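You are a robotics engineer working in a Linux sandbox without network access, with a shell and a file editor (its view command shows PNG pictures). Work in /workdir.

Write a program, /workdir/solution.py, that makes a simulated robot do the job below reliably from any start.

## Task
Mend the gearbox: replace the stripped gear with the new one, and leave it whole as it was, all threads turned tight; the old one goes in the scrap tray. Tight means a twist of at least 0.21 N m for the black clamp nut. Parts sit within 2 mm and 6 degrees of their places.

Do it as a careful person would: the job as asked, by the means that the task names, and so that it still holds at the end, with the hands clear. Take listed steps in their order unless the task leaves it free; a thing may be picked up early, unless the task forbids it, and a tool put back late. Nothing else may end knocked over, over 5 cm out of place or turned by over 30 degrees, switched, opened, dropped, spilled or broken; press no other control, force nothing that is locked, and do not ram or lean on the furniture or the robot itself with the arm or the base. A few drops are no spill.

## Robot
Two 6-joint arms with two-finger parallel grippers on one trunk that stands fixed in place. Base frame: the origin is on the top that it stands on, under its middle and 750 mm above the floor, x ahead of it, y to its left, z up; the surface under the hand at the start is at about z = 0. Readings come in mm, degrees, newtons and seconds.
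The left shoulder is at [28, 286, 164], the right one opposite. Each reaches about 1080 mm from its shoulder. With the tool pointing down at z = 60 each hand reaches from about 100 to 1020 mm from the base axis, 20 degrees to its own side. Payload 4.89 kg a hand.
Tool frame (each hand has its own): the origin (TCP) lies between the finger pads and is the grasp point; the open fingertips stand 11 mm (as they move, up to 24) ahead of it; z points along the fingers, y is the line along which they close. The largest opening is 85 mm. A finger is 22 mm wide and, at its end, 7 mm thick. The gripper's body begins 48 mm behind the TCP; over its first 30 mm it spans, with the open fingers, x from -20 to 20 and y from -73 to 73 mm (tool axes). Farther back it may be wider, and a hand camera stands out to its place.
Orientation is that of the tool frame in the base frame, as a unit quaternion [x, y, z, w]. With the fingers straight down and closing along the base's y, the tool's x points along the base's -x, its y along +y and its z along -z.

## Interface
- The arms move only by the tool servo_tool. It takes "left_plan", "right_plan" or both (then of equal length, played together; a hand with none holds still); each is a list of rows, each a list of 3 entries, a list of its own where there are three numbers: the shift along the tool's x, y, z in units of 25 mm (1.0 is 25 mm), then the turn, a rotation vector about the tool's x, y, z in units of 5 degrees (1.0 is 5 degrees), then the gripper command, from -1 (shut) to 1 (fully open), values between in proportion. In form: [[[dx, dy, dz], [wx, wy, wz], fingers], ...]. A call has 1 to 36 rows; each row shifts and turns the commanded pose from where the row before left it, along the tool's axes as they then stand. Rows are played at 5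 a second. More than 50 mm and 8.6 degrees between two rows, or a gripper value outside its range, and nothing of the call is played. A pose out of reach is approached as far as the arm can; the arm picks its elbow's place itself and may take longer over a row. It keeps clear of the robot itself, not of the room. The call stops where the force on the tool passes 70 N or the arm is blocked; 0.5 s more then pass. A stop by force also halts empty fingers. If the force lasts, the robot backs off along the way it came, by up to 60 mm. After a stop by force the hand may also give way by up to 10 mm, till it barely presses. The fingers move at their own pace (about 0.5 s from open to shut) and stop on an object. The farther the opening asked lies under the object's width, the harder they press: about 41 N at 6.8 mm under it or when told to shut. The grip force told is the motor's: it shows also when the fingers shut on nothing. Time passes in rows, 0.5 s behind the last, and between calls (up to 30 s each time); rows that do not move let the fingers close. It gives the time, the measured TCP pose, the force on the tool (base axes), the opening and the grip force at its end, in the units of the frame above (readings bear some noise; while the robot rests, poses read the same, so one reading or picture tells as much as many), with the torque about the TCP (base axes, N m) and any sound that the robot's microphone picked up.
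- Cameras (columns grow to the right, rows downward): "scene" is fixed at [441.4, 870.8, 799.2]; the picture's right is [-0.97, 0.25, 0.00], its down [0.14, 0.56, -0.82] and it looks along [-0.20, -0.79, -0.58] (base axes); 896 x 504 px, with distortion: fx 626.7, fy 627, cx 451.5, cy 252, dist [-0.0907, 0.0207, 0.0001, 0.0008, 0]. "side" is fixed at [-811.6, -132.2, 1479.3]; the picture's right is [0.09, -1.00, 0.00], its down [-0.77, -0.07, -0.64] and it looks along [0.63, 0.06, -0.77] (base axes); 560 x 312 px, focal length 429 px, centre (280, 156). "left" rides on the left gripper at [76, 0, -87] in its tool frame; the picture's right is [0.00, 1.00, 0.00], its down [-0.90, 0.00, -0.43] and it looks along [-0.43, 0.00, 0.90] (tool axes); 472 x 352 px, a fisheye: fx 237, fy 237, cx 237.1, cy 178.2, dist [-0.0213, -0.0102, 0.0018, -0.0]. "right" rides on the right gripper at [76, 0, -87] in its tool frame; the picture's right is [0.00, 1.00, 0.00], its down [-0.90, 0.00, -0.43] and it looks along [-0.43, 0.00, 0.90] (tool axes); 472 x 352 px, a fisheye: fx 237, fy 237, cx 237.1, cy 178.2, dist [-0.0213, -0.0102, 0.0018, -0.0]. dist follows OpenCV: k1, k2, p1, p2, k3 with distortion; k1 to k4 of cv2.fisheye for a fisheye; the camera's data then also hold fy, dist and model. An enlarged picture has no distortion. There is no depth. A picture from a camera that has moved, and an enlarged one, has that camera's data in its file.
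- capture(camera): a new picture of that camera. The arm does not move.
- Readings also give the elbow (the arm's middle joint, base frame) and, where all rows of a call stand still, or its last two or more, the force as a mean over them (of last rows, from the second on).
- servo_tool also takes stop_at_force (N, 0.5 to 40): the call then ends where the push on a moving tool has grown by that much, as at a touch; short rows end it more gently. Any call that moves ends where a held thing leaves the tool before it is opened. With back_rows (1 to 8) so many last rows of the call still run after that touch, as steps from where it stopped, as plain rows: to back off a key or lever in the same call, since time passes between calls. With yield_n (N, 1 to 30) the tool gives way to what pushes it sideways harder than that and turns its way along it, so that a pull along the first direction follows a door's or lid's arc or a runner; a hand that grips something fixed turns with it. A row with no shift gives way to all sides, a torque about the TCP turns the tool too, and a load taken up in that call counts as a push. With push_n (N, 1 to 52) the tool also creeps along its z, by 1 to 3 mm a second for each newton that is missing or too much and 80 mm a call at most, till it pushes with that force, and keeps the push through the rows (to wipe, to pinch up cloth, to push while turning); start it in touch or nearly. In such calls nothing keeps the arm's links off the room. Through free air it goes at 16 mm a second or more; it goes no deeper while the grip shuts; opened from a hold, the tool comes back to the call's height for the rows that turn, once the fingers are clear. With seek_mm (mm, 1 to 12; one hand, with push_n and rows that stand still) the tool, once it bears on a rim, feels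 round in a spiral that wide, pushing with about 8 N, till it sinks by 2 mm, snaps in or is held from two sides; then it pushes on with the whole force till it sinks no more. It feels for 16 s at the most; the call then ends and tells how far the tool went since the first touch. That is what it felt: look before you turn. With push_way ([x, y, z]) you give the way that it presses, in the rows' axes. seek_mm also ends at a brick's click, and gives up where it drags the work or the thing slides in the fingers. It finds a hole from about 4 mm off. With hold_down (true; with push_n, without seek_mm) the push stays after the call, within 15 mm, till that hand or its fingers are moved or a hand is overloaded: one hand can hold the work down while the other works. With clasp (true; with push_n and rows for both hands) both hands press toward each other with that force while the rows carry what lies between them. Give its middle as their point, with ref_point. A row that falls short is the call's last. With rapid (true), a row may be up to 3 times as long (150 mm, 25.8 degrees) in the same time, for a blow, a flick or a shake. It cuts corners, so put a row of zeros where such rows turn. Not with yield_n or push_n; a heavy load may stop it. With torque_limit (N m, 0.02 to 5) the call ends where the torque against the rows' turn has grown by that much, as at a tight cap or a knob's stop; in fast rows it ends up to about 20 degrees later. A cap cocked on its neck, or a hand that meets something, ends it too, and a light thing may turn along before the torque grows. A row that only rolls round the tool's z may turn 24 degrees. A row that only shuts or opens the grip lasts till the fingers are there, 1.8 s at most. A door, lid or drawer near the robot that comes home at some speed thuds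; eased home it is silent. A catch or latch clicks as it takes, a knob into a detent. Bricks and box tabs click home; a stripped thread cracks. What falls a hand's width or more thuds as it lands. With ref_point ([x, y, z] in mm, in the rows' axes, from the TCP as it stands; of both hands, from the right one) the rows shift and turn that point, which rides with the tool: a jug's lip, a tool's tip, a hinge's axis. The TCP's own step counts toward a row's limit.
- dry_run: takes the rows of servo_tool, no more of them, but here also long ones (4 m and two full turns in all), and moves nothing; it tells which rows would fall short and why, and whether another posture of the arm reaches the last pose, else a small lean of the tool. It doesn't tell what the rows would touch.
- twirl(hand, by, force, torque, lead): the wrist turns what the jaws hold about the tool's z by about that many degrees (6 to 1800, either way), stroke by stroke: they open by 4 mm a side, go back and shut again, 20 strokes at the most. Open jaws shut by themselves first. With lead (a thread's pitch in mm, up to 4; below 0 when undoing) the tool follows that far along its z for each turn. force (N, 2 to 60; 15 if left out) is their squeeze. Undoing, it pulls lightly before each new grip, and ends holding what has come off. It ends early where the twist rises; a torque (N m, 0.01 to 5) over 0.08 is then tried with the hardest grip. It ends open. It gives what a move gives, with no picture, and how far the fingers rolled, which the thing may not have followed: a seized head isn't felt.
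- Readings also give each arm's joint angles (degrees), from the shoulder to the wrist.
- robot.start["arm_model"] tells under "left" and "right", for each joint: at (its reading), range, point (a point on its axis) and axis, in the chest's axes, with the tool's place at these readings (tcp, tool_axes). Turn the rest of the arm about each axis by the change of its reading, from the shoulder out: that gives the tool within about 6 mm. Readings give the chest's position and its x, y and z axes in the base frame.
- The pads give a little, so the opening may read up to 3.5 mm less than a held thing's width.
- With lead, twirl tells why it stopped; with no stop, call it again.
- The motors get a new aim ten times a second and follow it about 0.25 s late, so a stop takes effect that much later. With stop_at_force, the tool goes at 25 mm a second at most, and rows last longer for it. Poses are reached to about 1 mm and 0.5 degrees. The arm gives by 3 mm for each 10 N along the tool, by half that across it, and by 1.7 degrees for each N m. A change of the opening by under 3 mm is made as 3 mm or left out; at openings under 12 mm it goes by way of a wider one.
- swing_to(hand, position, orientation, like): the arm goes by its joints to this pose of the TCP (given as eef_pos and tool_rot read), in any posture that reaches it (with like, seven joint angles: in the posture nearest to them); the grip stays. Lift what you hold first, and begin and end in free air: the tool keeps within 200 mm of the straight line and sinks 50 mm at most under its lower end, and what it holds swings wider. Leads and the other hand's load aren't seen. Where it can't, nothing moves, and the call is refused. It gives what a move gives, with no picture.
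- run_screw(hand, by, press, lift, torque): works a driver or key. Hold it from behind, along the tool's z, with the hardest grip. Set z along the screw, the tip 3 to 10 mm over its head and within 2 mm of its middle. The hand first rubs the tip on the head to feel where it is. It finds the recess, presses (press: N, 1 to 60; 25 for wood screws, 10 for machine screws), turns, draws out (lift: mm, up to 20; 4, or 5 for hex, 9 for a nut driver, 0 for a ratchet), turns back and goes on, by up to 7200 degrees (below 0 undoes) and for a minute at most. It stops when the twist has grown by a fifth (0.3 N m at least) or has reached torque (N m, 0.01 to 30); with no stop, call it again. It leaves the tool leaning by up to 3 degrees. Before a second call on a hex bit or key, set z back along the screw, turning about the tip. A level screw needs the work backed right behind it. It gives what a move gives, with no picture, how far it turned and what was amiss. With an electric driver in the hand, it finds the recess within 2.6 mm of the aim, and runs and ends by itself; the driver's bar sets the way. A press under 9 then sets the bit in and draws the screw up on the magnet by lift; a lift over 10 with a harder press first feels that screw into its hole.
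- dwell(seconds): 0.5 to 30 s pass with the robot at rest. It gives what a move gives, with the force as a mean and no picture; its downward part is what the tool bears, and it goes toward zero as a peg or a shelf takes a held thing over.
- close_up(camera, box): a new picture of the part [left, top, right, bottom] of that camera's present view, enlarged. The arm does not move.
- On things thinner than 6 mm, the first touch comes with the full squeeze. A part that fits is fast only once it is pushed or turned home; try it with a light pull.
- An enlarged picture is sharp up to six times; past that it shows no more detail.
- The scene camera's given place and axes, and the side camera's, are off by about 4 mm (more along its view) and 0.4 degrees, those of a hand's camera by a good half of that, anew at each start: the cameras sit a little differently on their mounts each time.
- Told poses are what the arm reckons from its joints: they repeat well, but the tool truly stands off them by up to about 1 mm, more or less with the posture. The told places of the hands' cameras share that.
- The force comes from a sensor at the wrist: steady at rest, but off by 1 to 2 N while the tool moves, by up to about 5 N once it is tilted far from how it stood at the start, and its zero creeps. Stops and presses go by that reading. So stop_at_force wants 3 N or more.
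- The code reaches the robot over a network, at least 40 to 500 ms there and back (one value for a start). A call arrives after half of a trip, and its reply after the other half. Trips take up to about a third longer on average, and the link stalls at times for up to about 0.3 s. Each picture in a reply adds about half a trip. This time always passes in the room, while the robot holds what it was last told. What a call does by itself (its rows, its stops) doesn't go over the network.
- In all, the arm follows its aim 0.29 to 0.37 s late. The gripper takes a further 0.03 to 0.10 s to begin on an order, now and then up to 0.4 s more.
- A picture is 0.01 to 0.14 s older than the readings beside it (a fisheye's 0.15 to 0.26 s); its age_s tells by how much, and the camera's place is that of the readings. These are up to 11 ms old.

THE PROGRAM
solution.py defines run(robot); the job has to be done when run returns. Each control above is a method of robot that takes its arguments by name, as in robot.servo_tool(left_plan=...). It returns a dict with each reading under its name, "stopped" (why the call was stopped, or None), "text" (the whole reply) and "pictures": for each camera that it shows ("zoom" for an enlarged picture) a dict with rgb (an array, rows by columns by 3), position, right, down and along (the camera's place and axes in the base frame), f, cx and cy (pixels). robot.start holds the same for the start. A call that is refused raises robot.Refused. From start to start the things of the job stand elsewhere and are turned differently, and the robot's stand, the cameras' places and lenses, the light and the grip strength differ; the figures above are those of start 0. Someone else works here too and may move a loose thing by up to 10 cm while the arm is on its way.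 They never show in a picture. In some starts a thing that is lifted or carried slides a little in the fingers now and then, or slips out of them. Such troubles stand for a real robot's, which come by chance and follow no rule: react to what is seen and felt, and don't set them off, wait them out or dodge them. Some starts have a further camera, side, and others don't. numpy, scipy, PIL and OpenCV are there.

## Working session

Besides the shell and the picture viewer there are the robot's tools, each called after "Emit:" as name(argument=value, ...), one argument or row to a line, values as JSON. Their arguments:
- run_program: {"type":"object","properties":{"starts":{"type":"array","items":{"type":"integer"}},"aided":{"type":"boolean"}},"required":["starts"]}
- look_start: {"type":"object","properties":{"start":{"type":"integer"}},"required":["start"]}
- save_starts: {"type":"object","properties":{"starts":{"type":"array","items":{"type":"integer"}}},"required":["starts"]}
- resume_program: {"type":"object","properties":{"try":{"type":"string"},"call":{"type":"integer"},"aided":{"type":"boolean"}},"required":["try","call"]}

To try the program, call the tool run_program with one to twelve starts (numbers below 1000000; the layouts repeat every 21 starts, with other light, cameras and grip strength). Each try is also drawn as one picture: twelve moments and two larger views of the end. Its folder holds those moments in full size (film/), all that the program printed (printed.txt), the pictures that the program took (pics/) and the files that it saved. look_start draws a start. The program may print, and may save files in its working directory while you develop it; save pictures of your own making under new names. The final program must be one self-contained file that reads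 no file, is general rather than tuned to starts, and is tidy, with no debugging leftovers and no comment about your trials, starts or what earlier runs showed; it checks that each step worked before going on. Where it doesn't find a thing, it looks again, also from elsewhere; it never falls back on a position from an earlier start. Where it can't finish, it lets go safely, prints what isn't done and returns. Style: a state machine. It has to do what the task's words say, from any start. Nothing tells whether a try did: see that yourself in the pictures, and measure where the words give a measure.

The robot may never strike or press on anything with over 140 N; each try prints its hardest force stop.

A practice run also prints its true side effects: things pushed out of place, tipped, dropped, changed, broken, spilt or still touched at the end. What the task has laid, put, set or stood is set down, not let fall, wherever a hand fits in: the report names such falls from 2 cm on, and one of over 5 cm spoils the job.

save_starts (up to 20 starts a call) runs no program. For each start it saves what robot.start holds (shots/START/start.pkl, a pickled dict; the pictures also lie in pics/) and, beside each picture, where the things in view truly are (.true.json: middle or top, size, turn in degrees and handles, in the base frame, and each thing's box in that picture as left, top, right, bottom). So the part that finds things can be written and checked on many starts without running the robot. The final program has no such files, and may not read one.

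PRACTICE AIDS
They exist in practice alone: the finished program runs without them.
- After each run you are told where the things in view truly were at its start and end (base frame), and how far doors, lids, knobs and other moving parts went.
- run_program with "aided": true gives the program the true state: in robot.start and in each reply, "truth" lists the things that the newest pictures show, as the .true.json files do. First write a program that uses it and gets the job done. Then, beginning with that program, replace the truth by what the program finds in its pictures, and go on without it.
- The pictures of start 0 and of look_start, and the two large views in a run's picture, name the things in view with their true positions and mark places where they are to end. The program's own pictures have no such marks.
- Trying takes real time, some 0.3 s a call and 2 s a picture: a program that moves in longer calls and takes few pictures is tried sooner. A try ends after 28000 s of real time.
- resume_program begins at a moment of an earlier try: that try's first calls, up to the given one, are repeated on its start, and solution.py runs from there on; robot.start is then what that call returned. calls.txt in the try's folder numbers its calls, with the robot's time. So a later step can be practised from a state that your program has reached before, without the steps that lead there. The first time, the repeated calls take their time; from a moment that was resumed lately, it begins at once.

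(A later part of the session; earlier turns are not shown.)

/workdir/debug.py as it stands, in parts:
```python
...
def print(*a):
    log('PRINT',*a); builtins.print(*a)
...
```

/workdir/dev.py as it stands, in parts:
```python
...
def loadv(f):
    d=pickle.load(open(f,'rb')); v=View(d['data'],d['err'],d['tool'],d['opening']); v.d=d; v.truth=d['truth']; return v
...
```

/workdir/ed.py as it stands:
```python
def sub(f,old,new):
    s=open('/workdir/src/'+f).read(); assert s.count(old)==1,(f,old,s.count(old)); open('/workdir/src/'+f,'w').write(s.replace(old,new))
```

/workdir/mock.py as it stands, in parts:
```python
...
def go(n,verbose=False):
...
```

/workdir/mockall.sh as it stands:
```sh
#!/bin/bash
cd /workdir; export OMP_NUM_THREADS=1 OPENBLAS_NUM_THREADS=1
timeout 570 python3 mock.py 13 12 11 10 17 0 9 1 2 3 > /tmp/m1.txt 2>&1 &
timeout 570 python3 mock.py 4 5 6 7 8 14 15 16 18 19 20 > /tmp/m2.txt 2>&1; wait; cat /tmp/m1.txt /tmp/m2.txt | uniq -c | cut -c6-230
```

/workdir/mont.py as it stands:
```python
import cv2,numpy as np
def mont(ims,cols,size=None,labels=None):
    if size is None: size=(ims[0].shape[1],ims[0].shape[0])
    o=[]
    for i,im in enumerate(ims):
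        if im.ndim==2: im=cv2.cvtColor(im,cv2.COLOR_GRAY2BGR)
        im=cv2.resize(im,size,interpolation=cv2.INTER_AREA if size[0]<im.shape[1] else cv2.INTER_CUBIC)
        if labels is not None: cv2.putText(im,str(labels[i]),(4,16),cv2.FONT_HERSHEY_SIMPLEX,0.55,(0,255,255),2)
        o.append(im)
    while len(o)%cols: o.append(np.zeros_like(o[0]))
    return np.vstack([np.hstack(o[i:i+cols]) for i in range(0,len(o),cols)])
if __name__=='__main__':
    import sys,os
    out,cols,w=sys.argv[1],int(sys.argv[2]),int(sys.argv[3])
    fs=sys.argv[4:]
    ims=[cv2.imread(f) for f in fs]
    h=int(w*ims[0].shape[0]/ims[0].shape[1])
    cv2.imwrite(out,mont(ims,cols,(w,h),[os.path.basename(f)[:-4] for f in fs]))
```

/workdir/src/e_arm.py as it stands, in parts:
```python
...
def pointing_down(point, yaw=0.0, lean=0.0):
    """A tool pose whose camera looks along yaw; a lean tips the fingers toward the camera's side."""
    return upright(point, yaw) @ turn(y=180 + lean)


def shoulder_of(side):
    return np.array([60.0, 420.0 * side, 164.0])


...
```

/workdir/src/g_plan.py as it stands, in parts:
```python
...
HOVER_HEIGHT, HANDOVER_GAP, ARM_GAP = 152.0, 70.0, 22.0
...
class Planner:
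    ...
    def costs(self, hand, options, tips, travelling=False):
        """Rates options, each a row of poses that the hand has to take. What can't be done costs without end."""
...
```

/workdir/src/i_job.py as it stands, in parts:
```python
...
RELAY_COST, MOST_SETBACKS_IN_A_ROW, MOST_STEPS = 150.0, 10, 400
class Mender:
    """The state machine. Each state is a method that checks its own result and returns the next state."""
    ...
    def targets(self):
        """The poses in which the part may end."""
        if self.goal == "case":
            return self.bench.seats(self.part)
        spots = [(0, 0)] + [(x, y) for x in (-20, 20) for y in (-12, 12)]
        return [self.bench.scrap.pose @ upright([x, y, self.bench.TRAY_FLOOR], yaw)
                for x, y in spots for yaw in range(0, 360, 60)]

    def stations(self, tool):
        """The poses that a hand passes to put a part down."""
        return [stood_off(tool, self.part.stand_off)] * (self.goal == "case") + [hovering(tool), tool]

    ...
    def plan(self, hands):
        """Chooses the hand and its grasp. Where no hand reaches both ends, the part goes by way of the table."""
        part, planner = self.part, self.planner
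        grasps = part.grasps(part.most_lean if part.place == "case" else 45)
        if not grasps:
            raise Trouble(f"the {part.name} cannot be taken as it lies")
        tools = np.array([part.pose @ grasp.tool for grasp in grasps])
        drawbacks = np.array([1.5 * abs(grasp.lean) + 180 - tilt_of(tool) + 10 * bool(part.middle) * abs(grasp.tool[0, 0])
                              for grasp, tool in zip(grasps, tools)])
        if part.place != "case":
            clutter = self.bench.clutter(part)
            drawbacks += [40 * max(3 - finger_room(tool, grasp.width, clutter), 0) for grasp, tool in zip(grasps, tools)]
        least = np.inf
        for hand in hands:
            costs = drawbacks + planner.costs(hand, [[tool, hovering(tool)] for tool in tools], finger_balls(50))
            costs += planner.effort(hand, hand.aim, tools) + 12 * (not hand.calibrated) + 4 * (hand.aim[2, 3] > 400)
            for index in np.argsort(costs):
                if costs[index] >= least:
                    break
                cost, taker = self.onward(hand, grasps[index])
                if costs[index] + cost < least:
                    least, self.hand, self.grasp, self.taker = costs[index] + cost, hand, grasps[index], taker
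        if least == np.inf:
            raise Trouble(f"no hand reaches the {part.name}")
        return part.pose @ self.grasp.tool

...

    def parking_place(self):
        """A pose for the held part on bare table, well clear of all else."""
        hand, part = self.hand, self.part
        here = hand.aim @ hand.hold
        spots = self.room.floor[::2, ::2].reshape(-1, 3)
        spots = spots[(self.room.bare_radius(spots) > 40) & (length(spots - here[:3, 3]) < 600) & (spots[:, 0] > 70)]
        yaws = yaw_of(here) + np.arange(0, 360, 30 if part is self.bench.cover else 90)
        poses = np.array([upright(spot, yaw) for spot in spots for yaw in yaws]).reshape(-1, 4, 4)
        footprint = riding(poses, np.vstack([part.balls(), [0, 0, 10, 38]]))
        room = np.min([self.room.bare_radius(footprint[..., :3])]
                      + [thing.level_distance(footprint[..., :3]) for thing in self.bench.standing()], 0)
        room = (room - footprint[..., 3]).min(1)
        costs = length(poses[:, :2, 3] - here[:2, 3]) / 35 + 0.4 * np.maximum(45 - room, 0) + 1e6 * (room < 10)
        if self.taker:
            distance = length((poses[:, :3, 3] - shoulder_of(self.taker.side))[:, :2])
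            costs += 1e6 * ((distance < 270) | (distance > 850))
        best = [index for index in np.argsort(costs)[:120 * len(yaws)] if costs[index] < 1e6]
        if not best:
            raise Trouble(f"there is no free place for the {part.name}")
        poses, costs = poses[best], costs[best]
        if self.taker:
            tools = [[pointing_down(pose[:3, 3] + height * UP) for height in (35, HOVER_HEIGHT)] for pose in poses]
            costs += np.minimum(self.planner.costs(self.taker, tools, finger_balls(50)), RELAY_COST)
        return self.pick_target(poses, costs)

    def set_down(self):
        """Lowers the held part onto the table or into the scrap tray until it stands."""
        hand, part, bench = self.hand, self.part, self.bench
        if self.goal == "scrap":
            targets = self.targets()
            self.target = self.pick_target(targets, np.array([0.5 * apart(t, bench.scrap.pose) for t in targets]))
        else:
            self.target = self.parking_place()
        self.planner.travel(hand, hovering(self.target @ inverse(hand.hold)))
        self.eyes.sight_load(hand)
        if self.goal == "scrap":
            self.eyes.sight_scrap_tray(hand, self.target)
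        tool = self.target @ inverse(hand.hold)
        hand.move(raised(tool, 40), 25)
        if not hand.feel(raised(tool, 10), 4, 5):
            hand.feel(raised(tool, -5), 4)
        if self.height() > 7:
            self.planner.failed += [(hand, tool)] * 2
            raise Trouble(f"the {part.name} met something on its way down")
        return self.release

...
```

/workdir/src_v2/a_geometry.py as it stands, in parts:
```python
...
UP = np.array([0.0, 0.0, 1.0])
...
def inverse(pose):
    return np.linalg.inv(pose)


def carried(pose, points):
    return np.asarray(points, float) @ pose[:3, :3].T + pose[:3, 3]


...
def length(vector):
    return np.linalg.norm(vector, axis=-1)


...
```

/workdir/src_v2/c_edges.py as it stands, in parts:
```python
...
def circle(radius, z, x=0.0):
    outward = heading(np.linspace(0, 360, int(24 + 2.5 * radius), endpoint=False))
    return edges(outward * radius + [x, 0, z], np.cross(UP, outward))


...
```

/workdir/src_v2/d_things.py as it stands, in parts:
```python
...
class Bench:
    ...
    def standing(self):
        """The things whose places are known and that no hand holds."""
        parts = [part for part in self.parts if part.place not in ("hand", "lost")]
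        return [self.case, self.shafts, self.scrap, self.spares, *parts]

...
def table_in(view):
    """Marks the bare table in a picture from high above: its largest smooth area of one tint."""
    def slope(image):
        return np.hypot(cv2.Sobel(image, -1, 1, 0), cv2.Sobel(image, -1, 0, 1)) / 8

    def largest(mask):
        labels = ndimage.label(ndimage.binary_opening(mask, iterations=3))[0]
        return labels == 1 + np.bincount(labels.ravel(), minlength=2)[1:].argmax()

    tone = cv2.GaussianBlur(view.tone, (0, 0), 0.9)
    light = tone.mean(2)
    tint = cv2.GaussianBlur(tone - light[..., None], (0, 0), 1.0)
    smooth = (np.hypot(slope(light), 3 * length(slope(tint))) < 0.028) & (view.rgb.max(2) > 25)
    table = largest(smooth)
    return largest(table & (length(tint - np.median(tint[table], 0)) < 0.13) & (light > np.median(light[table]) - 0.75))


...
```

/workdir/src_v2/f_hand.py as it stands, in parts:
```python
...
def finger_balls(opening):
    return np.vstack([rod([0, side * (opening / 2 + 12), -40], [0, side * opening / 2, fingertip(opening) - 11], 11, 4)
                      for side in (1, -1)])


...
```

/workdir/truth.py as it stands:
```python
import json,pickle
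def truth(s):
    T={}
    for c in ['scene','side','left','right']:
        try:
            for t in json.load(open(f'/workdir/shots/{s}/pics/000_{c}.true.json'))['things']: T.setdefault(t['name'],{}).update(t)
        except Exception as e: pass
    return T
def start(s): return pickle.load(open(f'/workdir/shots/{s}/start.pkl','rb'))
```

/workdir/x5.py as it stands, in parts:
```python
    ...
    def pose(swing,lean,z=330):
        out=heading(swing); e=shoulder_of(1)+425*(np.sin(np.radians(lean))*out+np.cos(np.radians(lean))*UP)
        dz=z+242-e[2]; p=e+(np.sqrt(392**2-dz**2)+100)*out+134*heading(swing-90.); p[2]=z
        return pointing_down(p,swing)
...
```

```bash
cd /workdir && cat room_show.py; cat > t23.py <<'E'
import mock,sys
from dev import *
import dev
ims=[]
pt=Mender.pick_target
def pick_target(self,targets,costs=0.0):
    r=pt(self,targets,costs)
    if self.goal=='table':
        hand=self.hand
        ends=np.array([self.stations(t@inverse(hand.hold)) for t in targets])
        c2=self.planner.costs(hand,ends,finger_balls(self.part.width+14)); tot=costs+c2
        R=self.room; H=((R.distances<0).sum(2)*8).clip(0,255).astype(np.uint8)
        im=cv2.resize(cv2.cvtColor(255-H,cv2.COLOR_GRAY2BGR),None,fx=4,fy=4,interpolation=0); im[cv2.resize((R.bare<=0).astype(np.uint8),None,fx=4,fy=4,interpolation=0)>0,0]//=2
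        px=lambda p:tuple((((p[:2]-R.floor[0,0,:2])/10+.5)*4).astype(int)[::-1].tolist())
        for t in self.bench.standing():
            q=carried(t.pose,[[t.middle+a*t.size[0]/2,b*t.size[1]/2,0] for a,b in ((1,1),(1,-1),(-1,-1),(-1,1))]); cv2.polylines(im,[np.array([px(p) for p in q])],True,(255,0,0))
        for i in np.argsort(-tot):
            cv2.circle(im,px(targets[i][:3,3]),2,(0,0,255) if tot[i]==np.inf else (0,140,255) if c2[i]>25 else (0,180,0),-1)
        cv2.circle(im,px(r[:3,3]),7,(255,0,255)); cv2.putText(im,'%s %s %.0f'%(self.part.name,hand.name,tot.min()),(10,20),0,.6,(0,0,255))
        ims.append(im[::-1,::-1][:340,100:700]); print(self.part.name,hand.name,[(targets[i][:2,3].round().tolist(),round(costs[i]),round(c2[i])) for i in np.argsort(tot)[:40:4] if tot[i]<1e9])
    return r
Mender.pick_target=pick_target
for n in sys.argv[1:]: mock.go(int(n))
while len(ims)%3: ims.append(ims[0]*0)
cv2.imwrite('v/a.jpg',np.vstack([np.hstack(ims[i:i+3]) for i in range(0,len(ims),3)]))
E
python3 t23.py 15 1
```

```text
from dev import *
from mock import full_truth
ims=[]
for n in map(int,sys.argv[1:]):
    R=Room(); T=full_truth(n); b=Bench()
    for f in glob.glob(f'overviews/{n}/*.pkl'): R.add(loadv(f))
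    P=lambda k,z=0,c='centre':upright([*T[k][c][:2],z],T[k]['yaw'])
    b.move_case(P('gearbox case')); b.scrap.pose=P('gears scrap',0,'top'); b.spares.pose=P('new gear')
    R.update(b.standing())
    H=((R.distances<0)*R.cells[...,2]+10*(R.distances<0)).max(2)
    im=np.dstack([H*0.85,(R.bare>0)*np.clip(90+R.bare*2,0,255),H*0.85]).astype(np.uint8)
    for t in (b.case,b.scrap,b.spares): im[t.level_distance(R.floor)<0]=(0,160,255)
    L=Thing('l',(420,193,265),pose=P('gearbox leaflet')); im[abs(L.level_distance(R.floor))<5]=255
    ims.append(im)
cv2.imwrite('v/a.jpg',mont([cv2.resize(i,None,fx=3,fy=3,interpolation=0) for i in ims],3,None,sys.argv[1:]))
clamp nut left [([230.0, 60.0], 12, 23), ([230.0, 80.0], 15, 33), ([250.0, 60.0], 15, 54), ([230.0, 60.0], 12, 68), ([570.0, -240.0], 13, 67), ([250.0, 20.0], 14, 70), ([550.0, -260.0], 13, 76), ([550.0, -280.0], 14, 82), ([530.0, -260.0], 13, 90), ([430.0, -320.0], 12, 93)]
cover left [([330.0, -420.0], 22, 31), ([570.0, -240.0], 13, 75), ([570.0, -260.0], 14, 83), ([570.0, -260.0], 16, 83), ([550.0, -260.0], 12, 90), ([550.0, -260.0], 16, 90), ([550.0, -280.0], 12, 96), ([370.0, -400.0], 20, 88), ([550.0, -260.0], 12, 99), ([370.0, -400.0], 23, 88)]
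output gear left [([570.0, -240.0], 12, 67), ([570.0, -260.0], 13, 71), ([550.0, -260.0], 12, 75), ([530.0, -260.0], 12, 90), ([550.0, -260.0], 12, 92), ([530.0, -280.0], 12, 98), ([570.0, -280.0], 13, 102), ([590.0, -240.0], 18, 101), ([590.0, -240.0], 18, 105), ([550.0, -220.0], 12, 115)]
15 OK t485 n241 cpu24 -190.0 -2 23 114 23 3 cla:l>(230,60) cov:l>(330,-420) out:l>(570,-240) str:l>s new:r15>c out:r15>c cov:l>c cla:l>c
clamp nut right [([390.0, -240.0], 10, 9), ([390.0, -220.0], 15, 5), ([410.0, -220.0], 13, 7), ([370.0, -240.0], 16, 5), ([370.0, -220.0], 16, 5), ([390.0, -260.0], 13, 13), ([370.0, -260.0], 20, 6), ([390.0, -300.0], 19, 9), ([390.0, -320.0], 20, 10), ([390.0, -280.0], 16, 15)]
cover right [([630.0, 200.0], 25, 231)]
output gear right [([390.0, -320.0], 24, 10), ([390.0, -340.0], 22, 41), ([410.0, -320.0], 25, 41), ([410.0, -340.0], 26, 46), ([390.0, -360.0], 22, 76), ([470.0, -280.0], 26, 88), ([390.0, -380.0], 24, 109), ([470.0, -280.0], 26, 108), ([370.0, -360.0], 26, 109), ([450.0, -280.0], 23, 115)]
1 OK t434 n177 cpu30 -190.0 7 22 72 41 11 cla:r>(390,-240) cov:r>(630,200) out:r>(390,-320) str:l15>s new:r>c out:r>c cov:r>c cla:r>c
```

View /workdir/v/a.jpg

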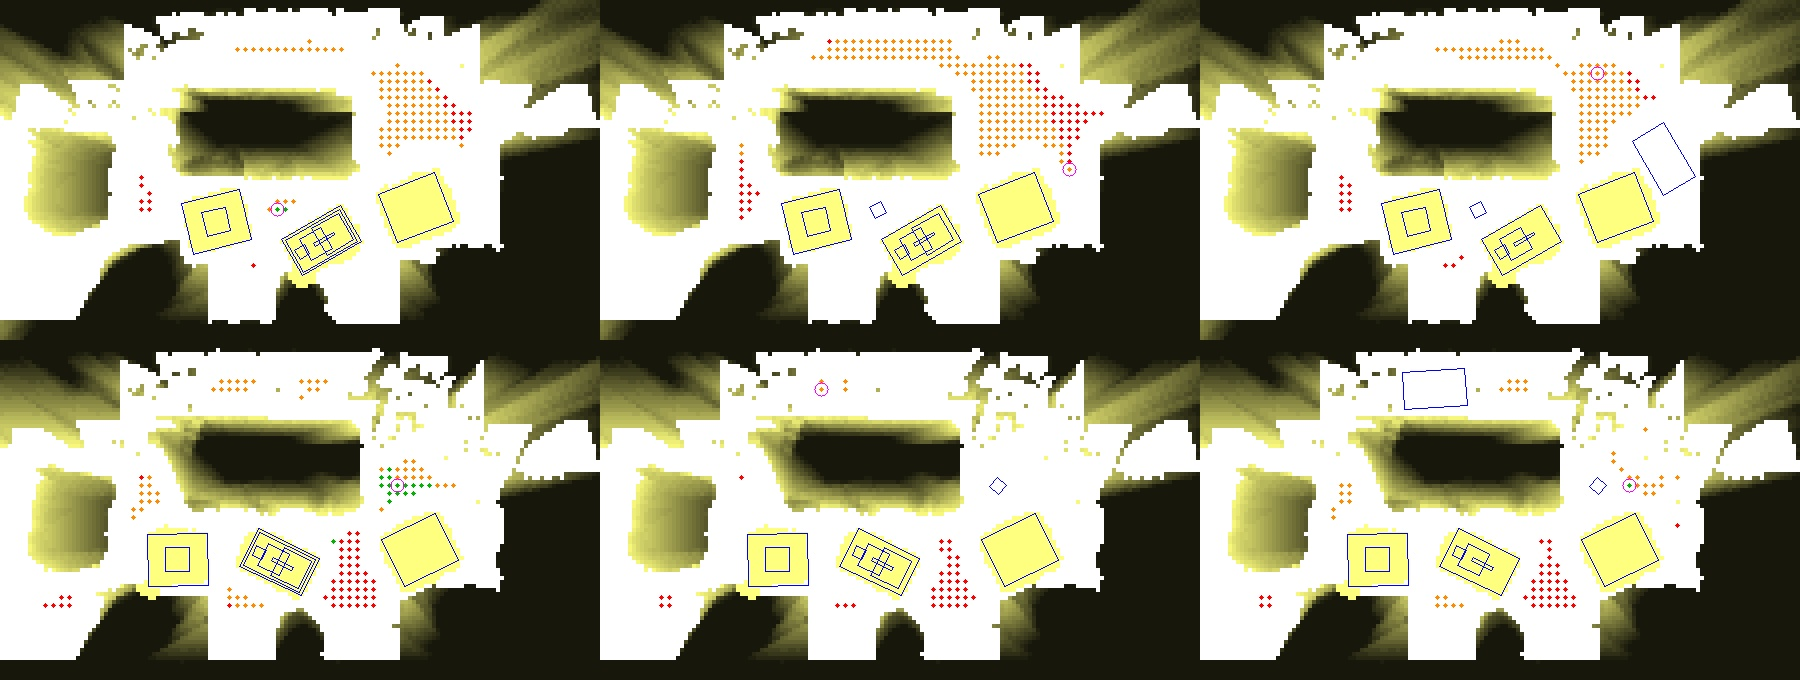

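```bash
cd /workdir && ls overviews/1 overviews/15 && python3 - <<'E'
from dev import *
ims=[]
for f in sorted(glob.glob('overviews/1/*.pkl')):
    v=loadv(f); im=np.ascontiguousarray(v.rgb[...,::-1]).copy(); m=table_in(v)
    cs,_=cv2.findContours(m.astype(np.uint8),cv2.RETR_LIST,cv2.CHAIN_APPROX_NONE); cv2.drawContours(im,cs,-1,(0,255,0)); ims.append(im)
cv2.imwrite('v/a.jpg',mont(ims,3,None,[str(i) for i in range(len(ims))]))
E
```

```text
overviews/1:
v001.pkl
v002.pkl
v003.pkl
v004.pkl
v005.pkl
v006.pkl

overviews/15:
v001.pkl
v002.pkl
v003.pkl
v004.pkl
v005.pkl
v006.pkl
```

View /workdir/v/a.jpg

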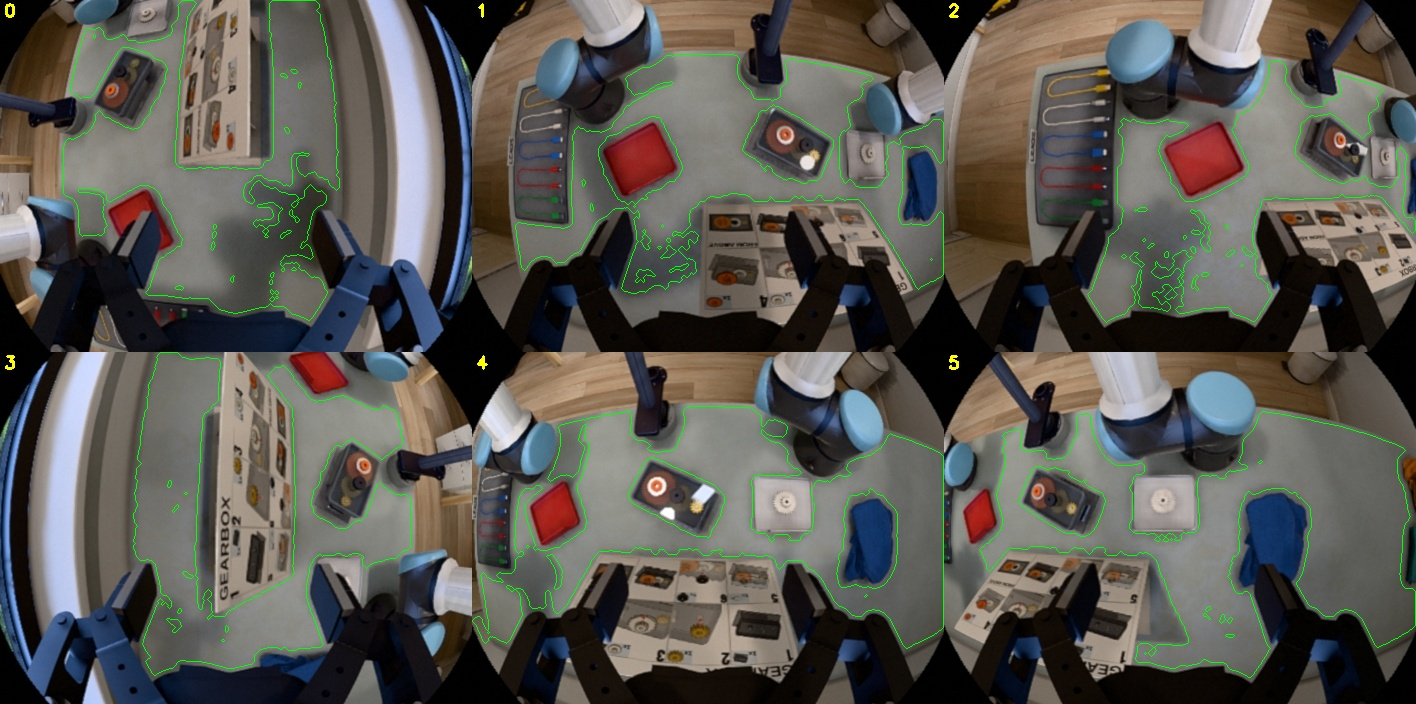

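```bash
cd /workdir && cat > t24.py <<'E'
from dev import *
def slope(image): return np.hypot(cv2.Sobel(image, -1, 1, 0), cv2.Sobel(image, -1, 0, 1)) / 8
for d in sorted(glob.glob('overviews/*'))+sorted(glob.glob('runs/022*')):
    o=[]
    for f in sorted(glob.glob(d+'/v00[1-6].pkl'))[1::3]:
        v=loadv(f); m=table_in(v)
        tone = cv2.GaussianBlur(v.tone, (0, 0), 0.9); light = tone.mean(2); tint = cv2.GaussianBlur(tone - light[..., None], (0, 0), 1.0)
        a,b=slope(light),3*length(slope(tint)); holes=ndimage.label(~m)[1]
        o.append('L%.4f T%.4f all%.4f/%.4f br%3.0f holes%3d'%(np.median(a[m]),np.median(b[m]),np.median(np.hypot(a,b)[m]),np.percentile(np.hypot(a,b)[v.rgb.max(2)>25],20),np.median(v.rgb[m]),holes))
    print(d[-12:],*o,sep=' | ')
E
python3 t24.py
```

```text
overviews/0 | L0.0050 T0.0049 all0.0077/0.0067 br136 holes 13 | L0.0057 T0.0062 all0.0093/0.0095 br138 holes 12
overviews/1 | L0.0059 T0.0049 all0.0090/0.0090 br120 holes 18 | L0.0048 T0.0044 all0.0075/0.0068 br127 holes 10
overviews/10 | L0.0045 T0.0043 all0.0071/0.0059 br130 holes  6 | L0.0045 T0.0037 all0.0068/0.0059 br135 holes  4
overviews/11 | L0.0054 T0.0057 all0.0086/0.0078 br143 holes  9 | L0.0051 T0.0045 all0.0076/0.0076 br124 holes  8
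overviews/12 | L0.0049 T0.0049 all0.0077/0.0076 br134 holes  8 | L0.0056 T0.0059 all0.0089/0.0089 br142 holes 18
overviews/13 | L0.0060 T0.0066 all0.0106/0.0073 br120 holes 26 | L0.0059 T0.0063 all0.0097/0.0084 br128 holes 17
overviews/14 | L0.0052 T0.0043 all0.0078/0.0074 br126 holes  4 | L0.0045 T0.0038 all0.0066/0.0058 br120 holes  5
overviews/15 | L0.0061 T0.0052 all0.0090/0.0077 br124 holes 15 | L0.0065 T0.0052 all0.0093/0.0089 br118 holes  6
overviews/16 | L0.0053 T0.0053 all0.0089/0.0087 br142 holes 19 | L0.0047 T0.0051 all0.0081/0.0068 br129 holes 15
overviews/17 | L0.0062 T0.0070 all0.0103/0.0094 br 91 holes 20 | L0.0055 T0.0037 all0.0071/0.0065 br112 holes  4
overviews/18 | L0.0059 T0.0053 all0.0092/0.0085 br128 holes  3 | L0.0046 T0.0044 all0.0070/0.0062 br110 holes  8
overviews/19 | L0.0039 T0.0049 all0.0072/0.0070 br138 holes  5 | L0.0053 T0.0057 all0.0092/0.0096 br159 holes  6
overviews/2 | L0.0043 T0.0031 all0.0060/0.0053 br152 holes 10 | L0.0059 T0.0057 all0.0091/0.0088 br122 holes  8
overviews/20 | L0.0056 T0.0044 all0.0083/0.0082 br153 holes  8 | L0.0046 T0.0047 all0.0073/0.0072 br150 holes  6
overviews/3 | L0.0046 T0.0041 all0.0072/0.0058 br121 holes 13 | L0.0058 T0.0060 all0.0091/0.0092 br137 holes 11
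overviews/4 | L0.0059 T0.0041 all0.0085/0.0082 br113 holes 10 | L0.0054 T0.0038 all0.0076/0.0067 br147 holes 13
overviews/5 | L0.0042 T0.0040 all0.0068/0.0058 br166 holes  7 | L0.0046 T0.0039 all0.0067/0.0068 br157 holes  5
overviews/6 | L0.0065 T0.0077 all0.0112/0.0109 br109 holes 26 | L0.0046 T0.0054 all0.0081/0.0071 br111 holes 16
overviews/7 | L0.0047 T0.0039 all0.0070/0.0059 br119 holes 14 | L0.0054 T0.0048 all0.0083/0.0090 br166 holes 12
overviews/8 | L0.0046 T0.0042 all0.0072/0.0061 br145 holes 11 | L0.0052 T0.0042 all0.0077/0.0071 br152 holes  3
overviews/9 | L0.0044 T0.0045 all0.0073/0.0061 br104 holes 11 | L0.0063 T0.0069 all0.0104/0.0101 br122 holes 11
/022_start63 | L0.0045 T0.0041 all0.0069/0.0060 br185 holes  8 | L0.0042 T0.0037 all0.0064/0.0068 br183 holes  6
/022_start66 | L0.0051 T0.0051 all0.0080/0.0068 br124 holes  9 | L0.0042 T0.0039 all0.0065/0.0062 br120 holes  5
/022_start69 | L0.0056 T0.0045 all0.0083/0.0082 br124 holes 14 | L0.0041 T0.0041 all0.0068/0.0060 br133 holes 12
/022_start70 | L0.0049 T0.0051 all0.0081/0.0072 br173 holes 20 | L0.0045 T0.0036 all0.0069/0.0066 br153 holes  4
/022_start71 | L0.0058 T0.0068 all0.0098/0.0085 br113 holes 28 | L0.0056 T0.0062 all0.0092/0.0088 br112 holes 12
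/022_start73 | L0.0044 T0.0045 all0.0074/0.0061 br104 holes 27 | L0.0047 T0.0048 all0.0078/0.0069 br116 holes 18
/022_start74 | L0.0053 T0.0039 all0.0074/0.0064 br152 holes  3 | L0.0058 T0.0046 all0.0081/0.0082 br139 holes  4
/022_start75 | L0.0036 T0.0042 all0.0064/0.0061 br104 holes  4 | L0.0039 T0.0042 all0.0065/0.0069 br144 holes  6
/022_start76 | L0.0051 T0.0051 all0.0083/0.0071 br152 holes 19 | L0.0055 T0.0050 all0.0086/0.0075 br137 holes 15
/022_start78 | L0.0050 T0.0058 all0.0084/0.0079 br121 holes  3 | L0.0059 T0.0059 all0.0093/0.0100 br119 holes 10
/022_start80 | L0.0049 T0.0060 all0.0084/0.0082 br125 holes  8 | L0.0052 T0.0054 all0.0082/0.0082 br117 holes  5
/022_start83 | L0.0049 T0.0040 all0.0076/0.0073 br148 holes  9 | L0.0055 T0.0063 all0.0091/0.0087 br133 holes 17
```

```bash
cd /workdir && python3 - <<'E'
from ed import sub
sub('d_things.py','''    smooth = (np.hypot(slope(light), 3 * length(slope(tint))) < 0.028) & (view.rgb.max(2) > 25)
    table = largest(smooth)
    return largest(table & (length(tint - np.median(tint[table], 0)) < 0.13) & (light > np.median(light[table]) - 0.75))
''','''    grain = np.maximum(140 / np.exp(light), 1)
    table = largest((np.hypot(slope(light), 3 * length(slope(tint)) / grain) < 0.028) & (view.rgb.max(2) > 25))
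    table &= (length(tint - np.median(tint[table], 0)) < 0.13) & (light > np.median(light[table]) - 0.75)
    holes = ndimage.label(~largest(table))[0]
    return (holes == 0) | (np.bincount(holes.ravel())[holes] < 100)
''')
from dev import *
ims=[]
for f in sorted(glob.glob('overviews/1/*.pkl'))[:3]+sorted(glob.glob('overviews/6/*.pkl'))[:3]+sorted(glob.glob('overviews/13/*.pkl'))[:3]+sorted(glob.glob('overviews/17/*.pkl'))[:3]:
    v=loadv(f); im=np.ascontiguousarray(v.rgb[...,::-1]).copy(); m=table_in(v)
    cs,_=cv2.findContours(m.astype(np.uint8),cv2.RETR_LIST,cv2.CHAIN_APPROX_NONE); cv2.drawContours(im,cs,-1,(0,255,0)); ims.append(im)
cv2.imwrite('v/a.jpg',mont(ims,3,None,[str(i) for i in range(len(ims))]))
E
```

```text
(no output)
```

View /workdir/v/a.jpg

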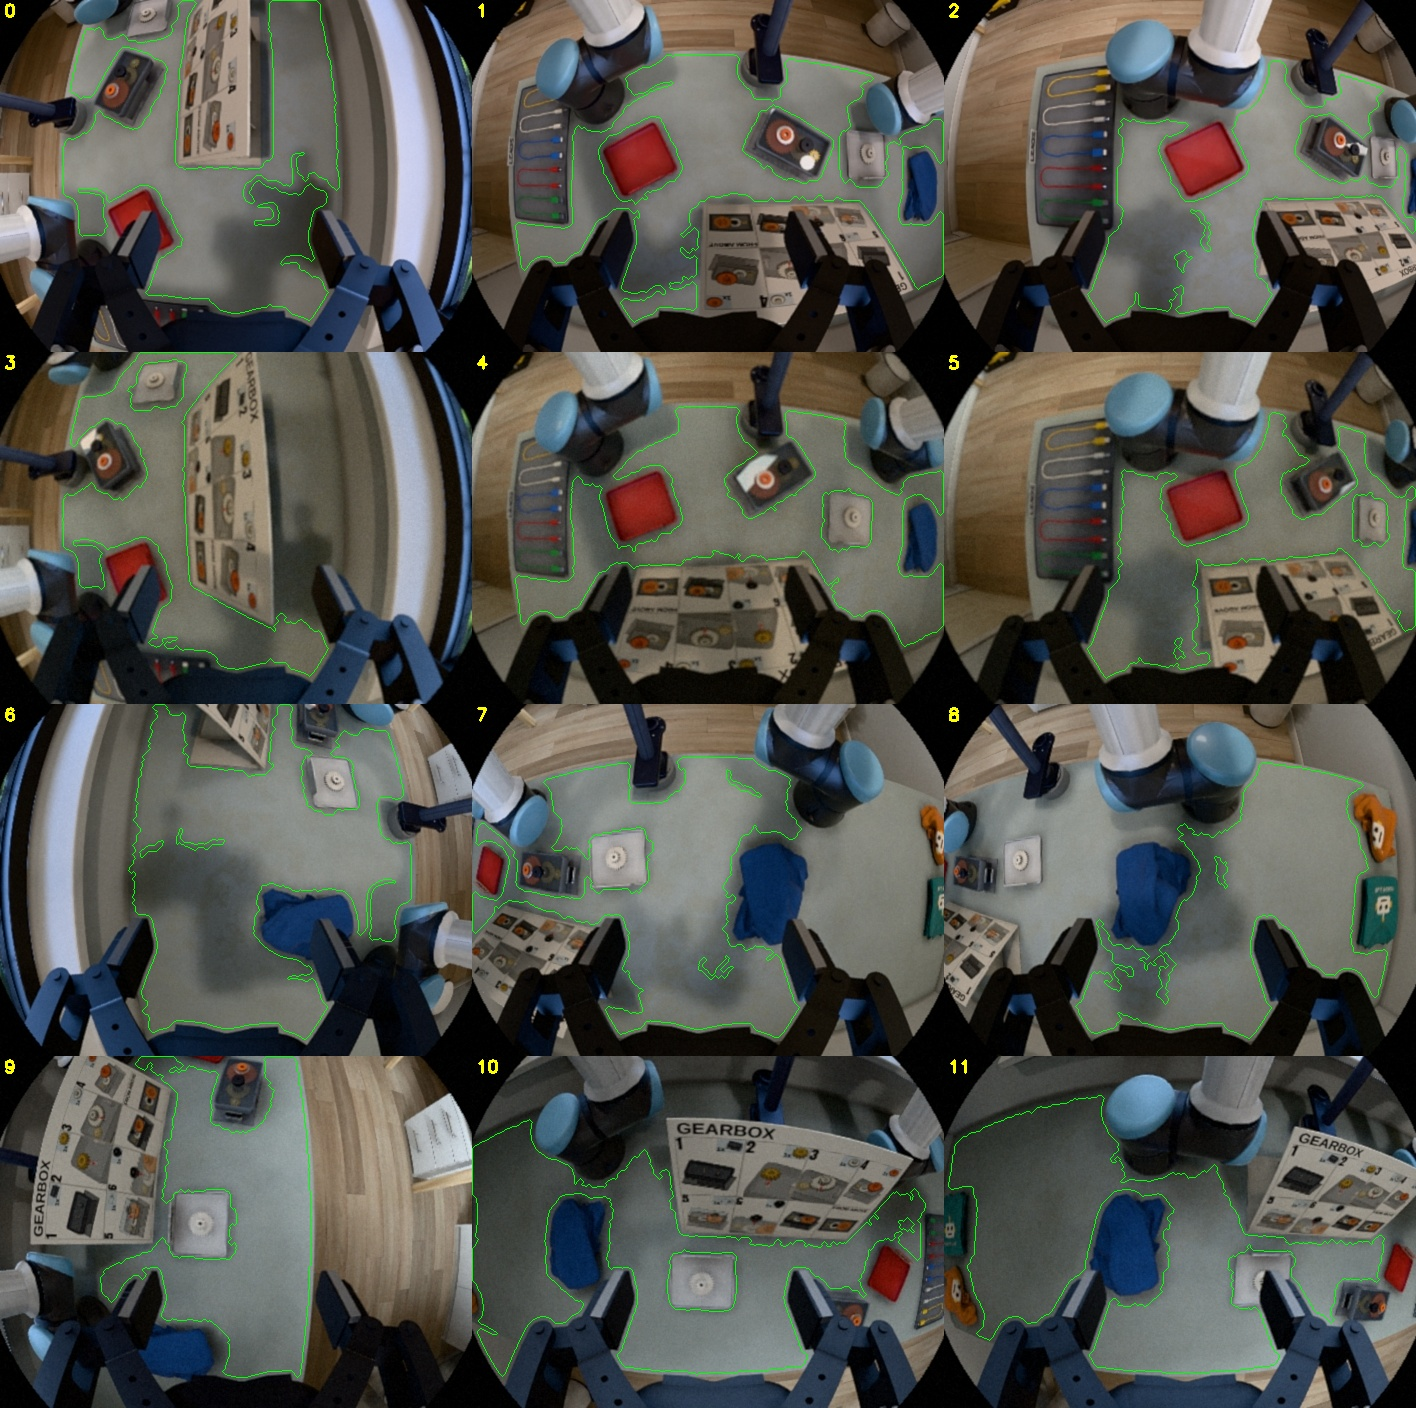

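```bash
cd /workdir && python3 - <<'E'
from ed import sub
sub('i_job.py','''    def parking_place(self):
        """A pose for the held part on bare table, well clear of all else."""
        hand, part = self.hand, self.part
        here = hand.aim @ hand.hold
        spots = self.room.floor[::2, ::2].reshape(-1, 3)
''','''    def parking_places(self, here, taker=None):
        """Poses for the part on bare table, well clear of all else, and their drawbacks."""
        part, spots = self.part, self.room.floor[::2, ::2].reshape(-1, 3)
''')
sub('i_job.py','''        if self.taker:
            distance = length((poses[:, :3, 3] - shoulder_of(self.taker.side))[:, :2])
''','''        if taker:
            distance = length((poses[:, :3, 3] - shoulder_of(taker.side))[:, :2])
''')
sub('i_job.py','''        poses, costs = poses[best], costs[best]
        if self.taker:
            tools = [[pointing_down(pose[:3, 3] + height * UP) for height in (35, HOVER_HEIGHT)] for pose in poses]
            costs += np.minimum(self.planner.costs(self.taker, tools, finger_balls(50)), RELAY_COST)
        return self.pick_target(poses, costs)
''','''        return poses[best], costs[best] + (self.access(taker, poses[best]) if taker else 0)

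    def access(self, hand, poses):
        """What it costs a hand to reach straight down to each of these poses."""
        tools = [[pointing_down(pose[:3, 3] + height * UP) for height in (35, HOVER_HEIGHT)] for pose in poses]
        return np.minimum(self.planner.costs(hand, tools, finger_balls(50)), RELAY_COST)
''')
sub('i_job.py','''            self.target = self.parking_place()
''','''            self.target = self.pick_target(*self.parking_places(hand.aim @ hand.hold, self.taker))
''')
sub('i_job.py','''            for index in np.argsort(costs):
                if costs[index] >= least:''','''            if self.goal == "table" and len(hands) > 1:
                places, place_costs = self.parking_places(part.pose)
                costs += (place_costs + self.access(hand, places)).min()
            for index in np.argsort(costs):
                if costs[index] >= least:''')
E
./mockall.sh
```

```text
 1 13 OK t491 n224 cpu55 -190.0 25 27 51 68 5 cla:l>(450,-20) cov:l>(570,160) out:l>(550,-20) str:l>(350,-80) str:r15>s new:l>c out:l>c cov:l>c cla:l>c
 1 12 OK t573 n313 cpu32 -360.0 50 23 65 22 4 cla:r>(230,280) cov:r15>(250,120) out:r15>(270,-80) str:r>(290,220) str:l45>s new:l15>(270,220) new:r>c out:r15>c cov:r15>c cla:r>c
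 1 11 OK t552 n307 cpu40 -190.0 18 22 148 50 22 cla:l>(190,-20) cov:l>(530,200) out:l>(250,-220) str:l>s new:r>(230,40) new:l15>c out:l>c cov:l>c cla:l>c
 1 10 OK t485 n226 cpu47 -190.0 33 26 50 78 15 cla:l>(570,-20) cov:l>(550,100) out:l>(250,-160) str:l>(310,120) str:r15>s new:l>c out:l>c cov:l>c cla:l>c
 1 17 OK t370 n173 cpu23 -120.0 9 164 122 149 15 cla:l>(490,20) cov:l>(550,-80) out:l>(570,80) str:l15>s new:l15>c out:l>c cov:l>c cla:l>c
 1 0 OK t471 n236 cpu31 -190.0 45 28 154 27 15 cla:r>(270,80) cov:l>(250,-160) out:l>(290,-20) str:l15>s new:r>c out:l>c cov:l>c cla:r>c
 1 9 OK t460 n226 cpu24 -190.0 24 31 77 37 15 cla:r>(270,360) cov:l>(270,-60) out:l>(390,300) str:l>s new:r>c out:l>c cov:l>c cla:r>c
 1 1 OK t430 n179 cpu26 -190.0 27 29 69 41 11 cla:r>(390,-240) cov:r>(390,-320) out:l>(190,-140) str:l15>s new:r>c out:l>c cov:r>c cla:r>c
 1 2 OK t427 n178 cpu27 -190.0 28 23 62 67 15 cla:r>(490,-300) cov:r>(390,-360) out:r>(310,-120) str:l>s new:r>c out:r>c cov:r>c cla:r>c
 1 3 OK t458 n228 cpu32 -190.0 34 28 164 48 15 cla:l>(250,-220) cov:l>(530,280) out:l>(270,0) str:l>s new:r15>c out:l>c cov:l>c cla:l>c
 1 4 OK t460 n222 cpu25 -190.0 20 25 108 20 15 cla:r>(270,140) cov:r>(290,-100) out:r>(190,180) str:l>s new:r>c out:r>c cov:l>c cla:r>c
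 1 5 OK t419 n180 cpu35 -190.0 35 25 119 25 11 cla:r>(350,300) cov:l>(390,180) out:l>(530,320) str:l>s new:r>c out:l>c cov:l>c cla:r>c
 1 6 OK t464 n232 cpu26 -190.0 32 24 101 40 15 cla:r>(270,400) cov:l>(410,260) out:l>(250,-120) str:l>s new:r>c out:l>c cov:l>c cla:r>c
 1 7 OK t435 n190 cpu34 -190.0 42 28 104 57 15 cla:l>(270,-20) cov:l>(530,280) out:l>(390,220) str:l15>s new:r>(190,20) new:l>c out:l>c cov:l>c cla:l>c
 1 8 OK t458 n205 cpu44 -190.0 6 23 107 63 15 cla:l>(210,0) cov:l>(530,240) out:l>(290,-20) str:l>s new:r>(310,120) new:l>c out:l>c cov:l>c cla:l>c
 1 14 OK t440 n215 cpu31 -190.0 40 27 80 68 15 cla:r>(330,-100) cov:r>(390,-280) out:r>(270,140) str:l>s new:r>c out:r>c cov:r>c cla:r>c
 1 15 OK t455 n214 cpu36 -190.0 1 23 105 23 15 cla:r>(390,-220) cov:r15>(510,-240) out:l>(230,60) str:l>s new:r15>c out:l>c cov:r15>c cla:r>c
 1 16 OK t418 n178 cpu25 -190.0 19 22 97 65 11 cla:r>(290,180) cov:r>(290,-100) out:l>(410,280) str:l15>s new:r>c out:l>c cov:l>c cla:r>c
 1 18 OK t448 n220 cpu30 -190.0 38 31 94 67 15 cla:r>(310,-100) cov:r>(410,-280) out:r>(310,0) str:l>s new:r>c out:r>c cov:r>c cla:r>c
 1 approach: the left arm found no free way
 1 19 OK t439 n185 cpu26 -190.0 25 27 61 60 15 cla:r>(270,380) cov:l>(290,-120) out:l>(390,400) str:l>s new:r>c out:l>c cov:l>c cla:r>c
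 2 set_down: the right arm found no free way
 1 20 OK t457 n204 cpu37 -190.0 40 26 97 68 15 cla:r>(390,-240) cov:r>(530,-300) out:l>(190,-140) str:l>s new:r>c out:l>c cov:r>c cla:r>c
```

```bash
cd /workdir && export OMP_NUM_THREADS=1 OPENBLAS_NUM_THREADS=1; (LEAF=9 python3 mock.py 15 8 > /tmp/a.txt 2>&1 &  (WHY=1 python3 mock.py 19;WHY=1 python3 mock.py 20) > /tmp/b.txt 2>&1; wait); cut -c1-200 /tmp/a.txt | head -24; cut -c1-250 /tmp/b.txt | head -50
```

```text
LEAF right 1 load [ 418. -117.  216.   10.] room -2.0 (352.38 -200.25 233.44) yaw -19.07 tilt 169.23 ['set_down', 'travel', 'travel', 'follow']
LEAF right 3 load [ 427. -131.  227.   10.] room 2.0 (382.52 -221.09 247.00) yaw -27.22 tilt 168.90 ['set_down', 'travel', 'travel', 'follow']
LEAF right 8 load [ 440. -138.  239.   10.] room 3.0 (412.66 -241.92 260.56) yaw -35.37 tilt 168.26 ['set_down', 'travel', 'travel', 'follow']
15 OK t455 n214 cpu43 -190.0 1 23 105 23 15 cla:r>(390,-220) cov:r15>(510,-240) out:l>(230,60) str:l>s new:r15>c out:l>c cov:r15>c cla:r>c
LEAF left 6 load [447.  89. 142.  10.] room -0.0 (431.33 137.78 160.11) yaw -146.70 tilt 180.00 ['aim', 'travel', 'travel', 'follow']
8 OK t458 n205 cpu53 -190.0 6 23 107 63 15 cla:l>(210,0) cov:l>(530,240) out:l>(290,-20) str:l>s new:r>(310,120) new:l>c out:l>c cov:l>c cla:l>c
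from (390.00 400.00 152.00) yaw -77.00 tilt 180.00 [-82.56] to (201.68 18.30 152.00) yaw -152.00 tilt 180.00 [-80.24]
10 z152 firm -38 (39 30) slack 140 mast 124 other 167 short -3 el [-42. 483. 572.]
10 z152 firm -38 (39 30) slack 140 mast 124 other 167 short -3 el [-42. 483. 572.]
12 z152 firm 12 (39 30) slack 165 mast 124 other 167 short 32 f [415. 187. 192.]
15 z152 firm 27 (39 30) slack 166 mast 124 other 167 short 36 kn [428. 240. 214.]
17 z152 firm 30 (39 30) slack 166 mast 124 other 167 short 95 f [477. 189. 152.]
16 z200 firm -58 (39 30) slack 140 mast 124 other 165 short -3 el [-19. 488. 576.]
18 z200 firm -8 (39 30) slack 165 mast 124 other 165 short 29 kn [414. 203. 262.]
21 z200 firm 9 (39 30) slack 166 mast 124 other 165 short 33 kn [417. 200. 262.]
23 z200 firm 15 (39 30) slack 166 mast 124 other 165 short 81 f [473. 156. 213.]
18 z260 firm -69 (39 30) slack 140 mast 117 other 162 short -3 el [-104.  351.  550.]
20 z260 firm -23 (39 30) slack 165 mast 117 other 162 short 13 f [362. 127. 287.]
23 z260 firm -6 (39 30) slack 166 mast 117 other 162 short 23 f [365. 114. 273.]
25 z260 firm 3 (39 30) slack 166 mast 117 other 162 short 48 f [469. 158. 260.]
20 z330 firm -69 (39 30) slack 140 mast 116 other 159 short -3 el [ 11. 471. 583.]
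22 z330 firm -27 (39 30) slack 165 mast 116 other 159 short -3 el [ 11. 471. 583.]
25 z330 firm -12 (39 30) slack 166 mast 116 other 159 short -3 el [-38. 478. 574.]
27 z330 firm -2 (39 30) slack 166 mast 116 other 159 short -3 el [-25. 425. 580.]
24 z420 firm -54 (39 30) slack 140 mast 116 other 156 short -3 el [-107.  350.  549.]
26 z420 firm -18 (39 30) slack 165 mast 116 other 156 short -3 el [-107.  350.  549.]
29 z420 firm -3 (39 30) slack 166 mast 116 other 156 short -3 el [-107.  350.  549.]
31 z420 firm -2 (39 30) slack 166 mast 116 other 156 short -3 el [-107.  350.  549.]
17 z303 firm -86 (39 30) slack 124 mast 124 other 167 short -3 el [-86. 532. 547.]
20 z196 firm -45 (39 30) slack 138 mast 120 other 12 short -3 el [-90. 362. 558.]
19 z203 firm -67 (39 30) slack 130 mast 124 other 167 short -3 el [-149.  434.  534.]
from (253.23 35.84 152.00) yaw -52.77 tilt 180.00 [-75.91] to (370.00 -240.00 152.00) yaw -52.77 tilt 180.00 [-119.04]
7 z152 firm 27 (35 33) slack 193 mast 175 other 169 short 44 body [ 314. -109.  242.]
7 z152 firm 27 (35 33) slack 193 mast 175 other 169 short 44 body [ 314. -109.  242.]
10 z152 firm 33 (35 33) slack 193 mast 175 other 169 short 62 kn [421. -72. 214.]
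11 z152 firm 33 (35 33) slack 193 mast 175 other 169 short 65 body [ 345. -103.  267.]
14 z152 firm 33 (35 33) slack 193 mast 175 other 169 short 93 kn [423.   3. 214.]
13 z200 firm 4 (35 33) slack 193 mast 175 other 169 short 41 body [ 320. -122.  290.]
16 z200 firm 10 (35 33) slack 193 mast 175 other 169 short 56 kn [370. -17. 262.]
17 z200 firm 10 (35 33) slack 193 mast 175 other 169 short 52 kn [360. -25. 262.]
20 z200 firm 10 (35 33) slack 193 mast 175 other 169 short 65 f [405. -11. 240.]
15 z260 firm -11 (35 33) slack 193 mast 175 other 169 short 28 f [ 335. -110.  265.]
18 z260 firm -6 (35 33) slack 193 mast 175 other 169 short 30 f [349. -95. 265.]
19 z260 firm -6 (35 33) slack 193 mast 175 other 169 short 29 f [ 367. -115.  265.]
22 z260 firm -6 (35 33) slack 193 mast 175 other 169 short 58 f [395. -18. 248.]
17 z330 firm -16 (35 33) slack 193 mast 175 other 169 short 3 load [ 321. -106.  302.]
20 z330 firm -10 (35 33) slack 193 mast 175 other 169 short 5 load [367. -90. 302.]
21 z330 firm -10 (35 33) slack 193 mast 175 other 169 short 5 load [335. -86. 302.]
24 z330 firm -10 (35 33) slack 193 mast 175 other 169 short 5 load [352.  10. 302.]
21 z420 firm -10 (35 33) slack 185 mast 175 other 169 short -3 el [  23. -354.  588.]
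24 z420 firm -10 (35 33) slack 185 mast 175 other 169 short -3 el [ -18. -390.  586.]
25 z420 firm -10 (35 33) slack 185 mast 175 other 169 short -3 el [  23. -354.  588.]
28 z420 firm -10 (35 33) slack 164 mast 175 other 169 short -3 el [  23. -354.  588.]
14 z303 firm -38 (35 33) slack 188 mast 175 other 169 short 39 kn [342. -91. 277.]
18 z196 firm -64 (35 33) slack 103 mast 110 other 169 short 20 cam [ 314. -109.  255.]
16 z203 firm -62 (35 33) slack 137 mast 175 other 169 short 50 kn [422. -97. 265.]
```

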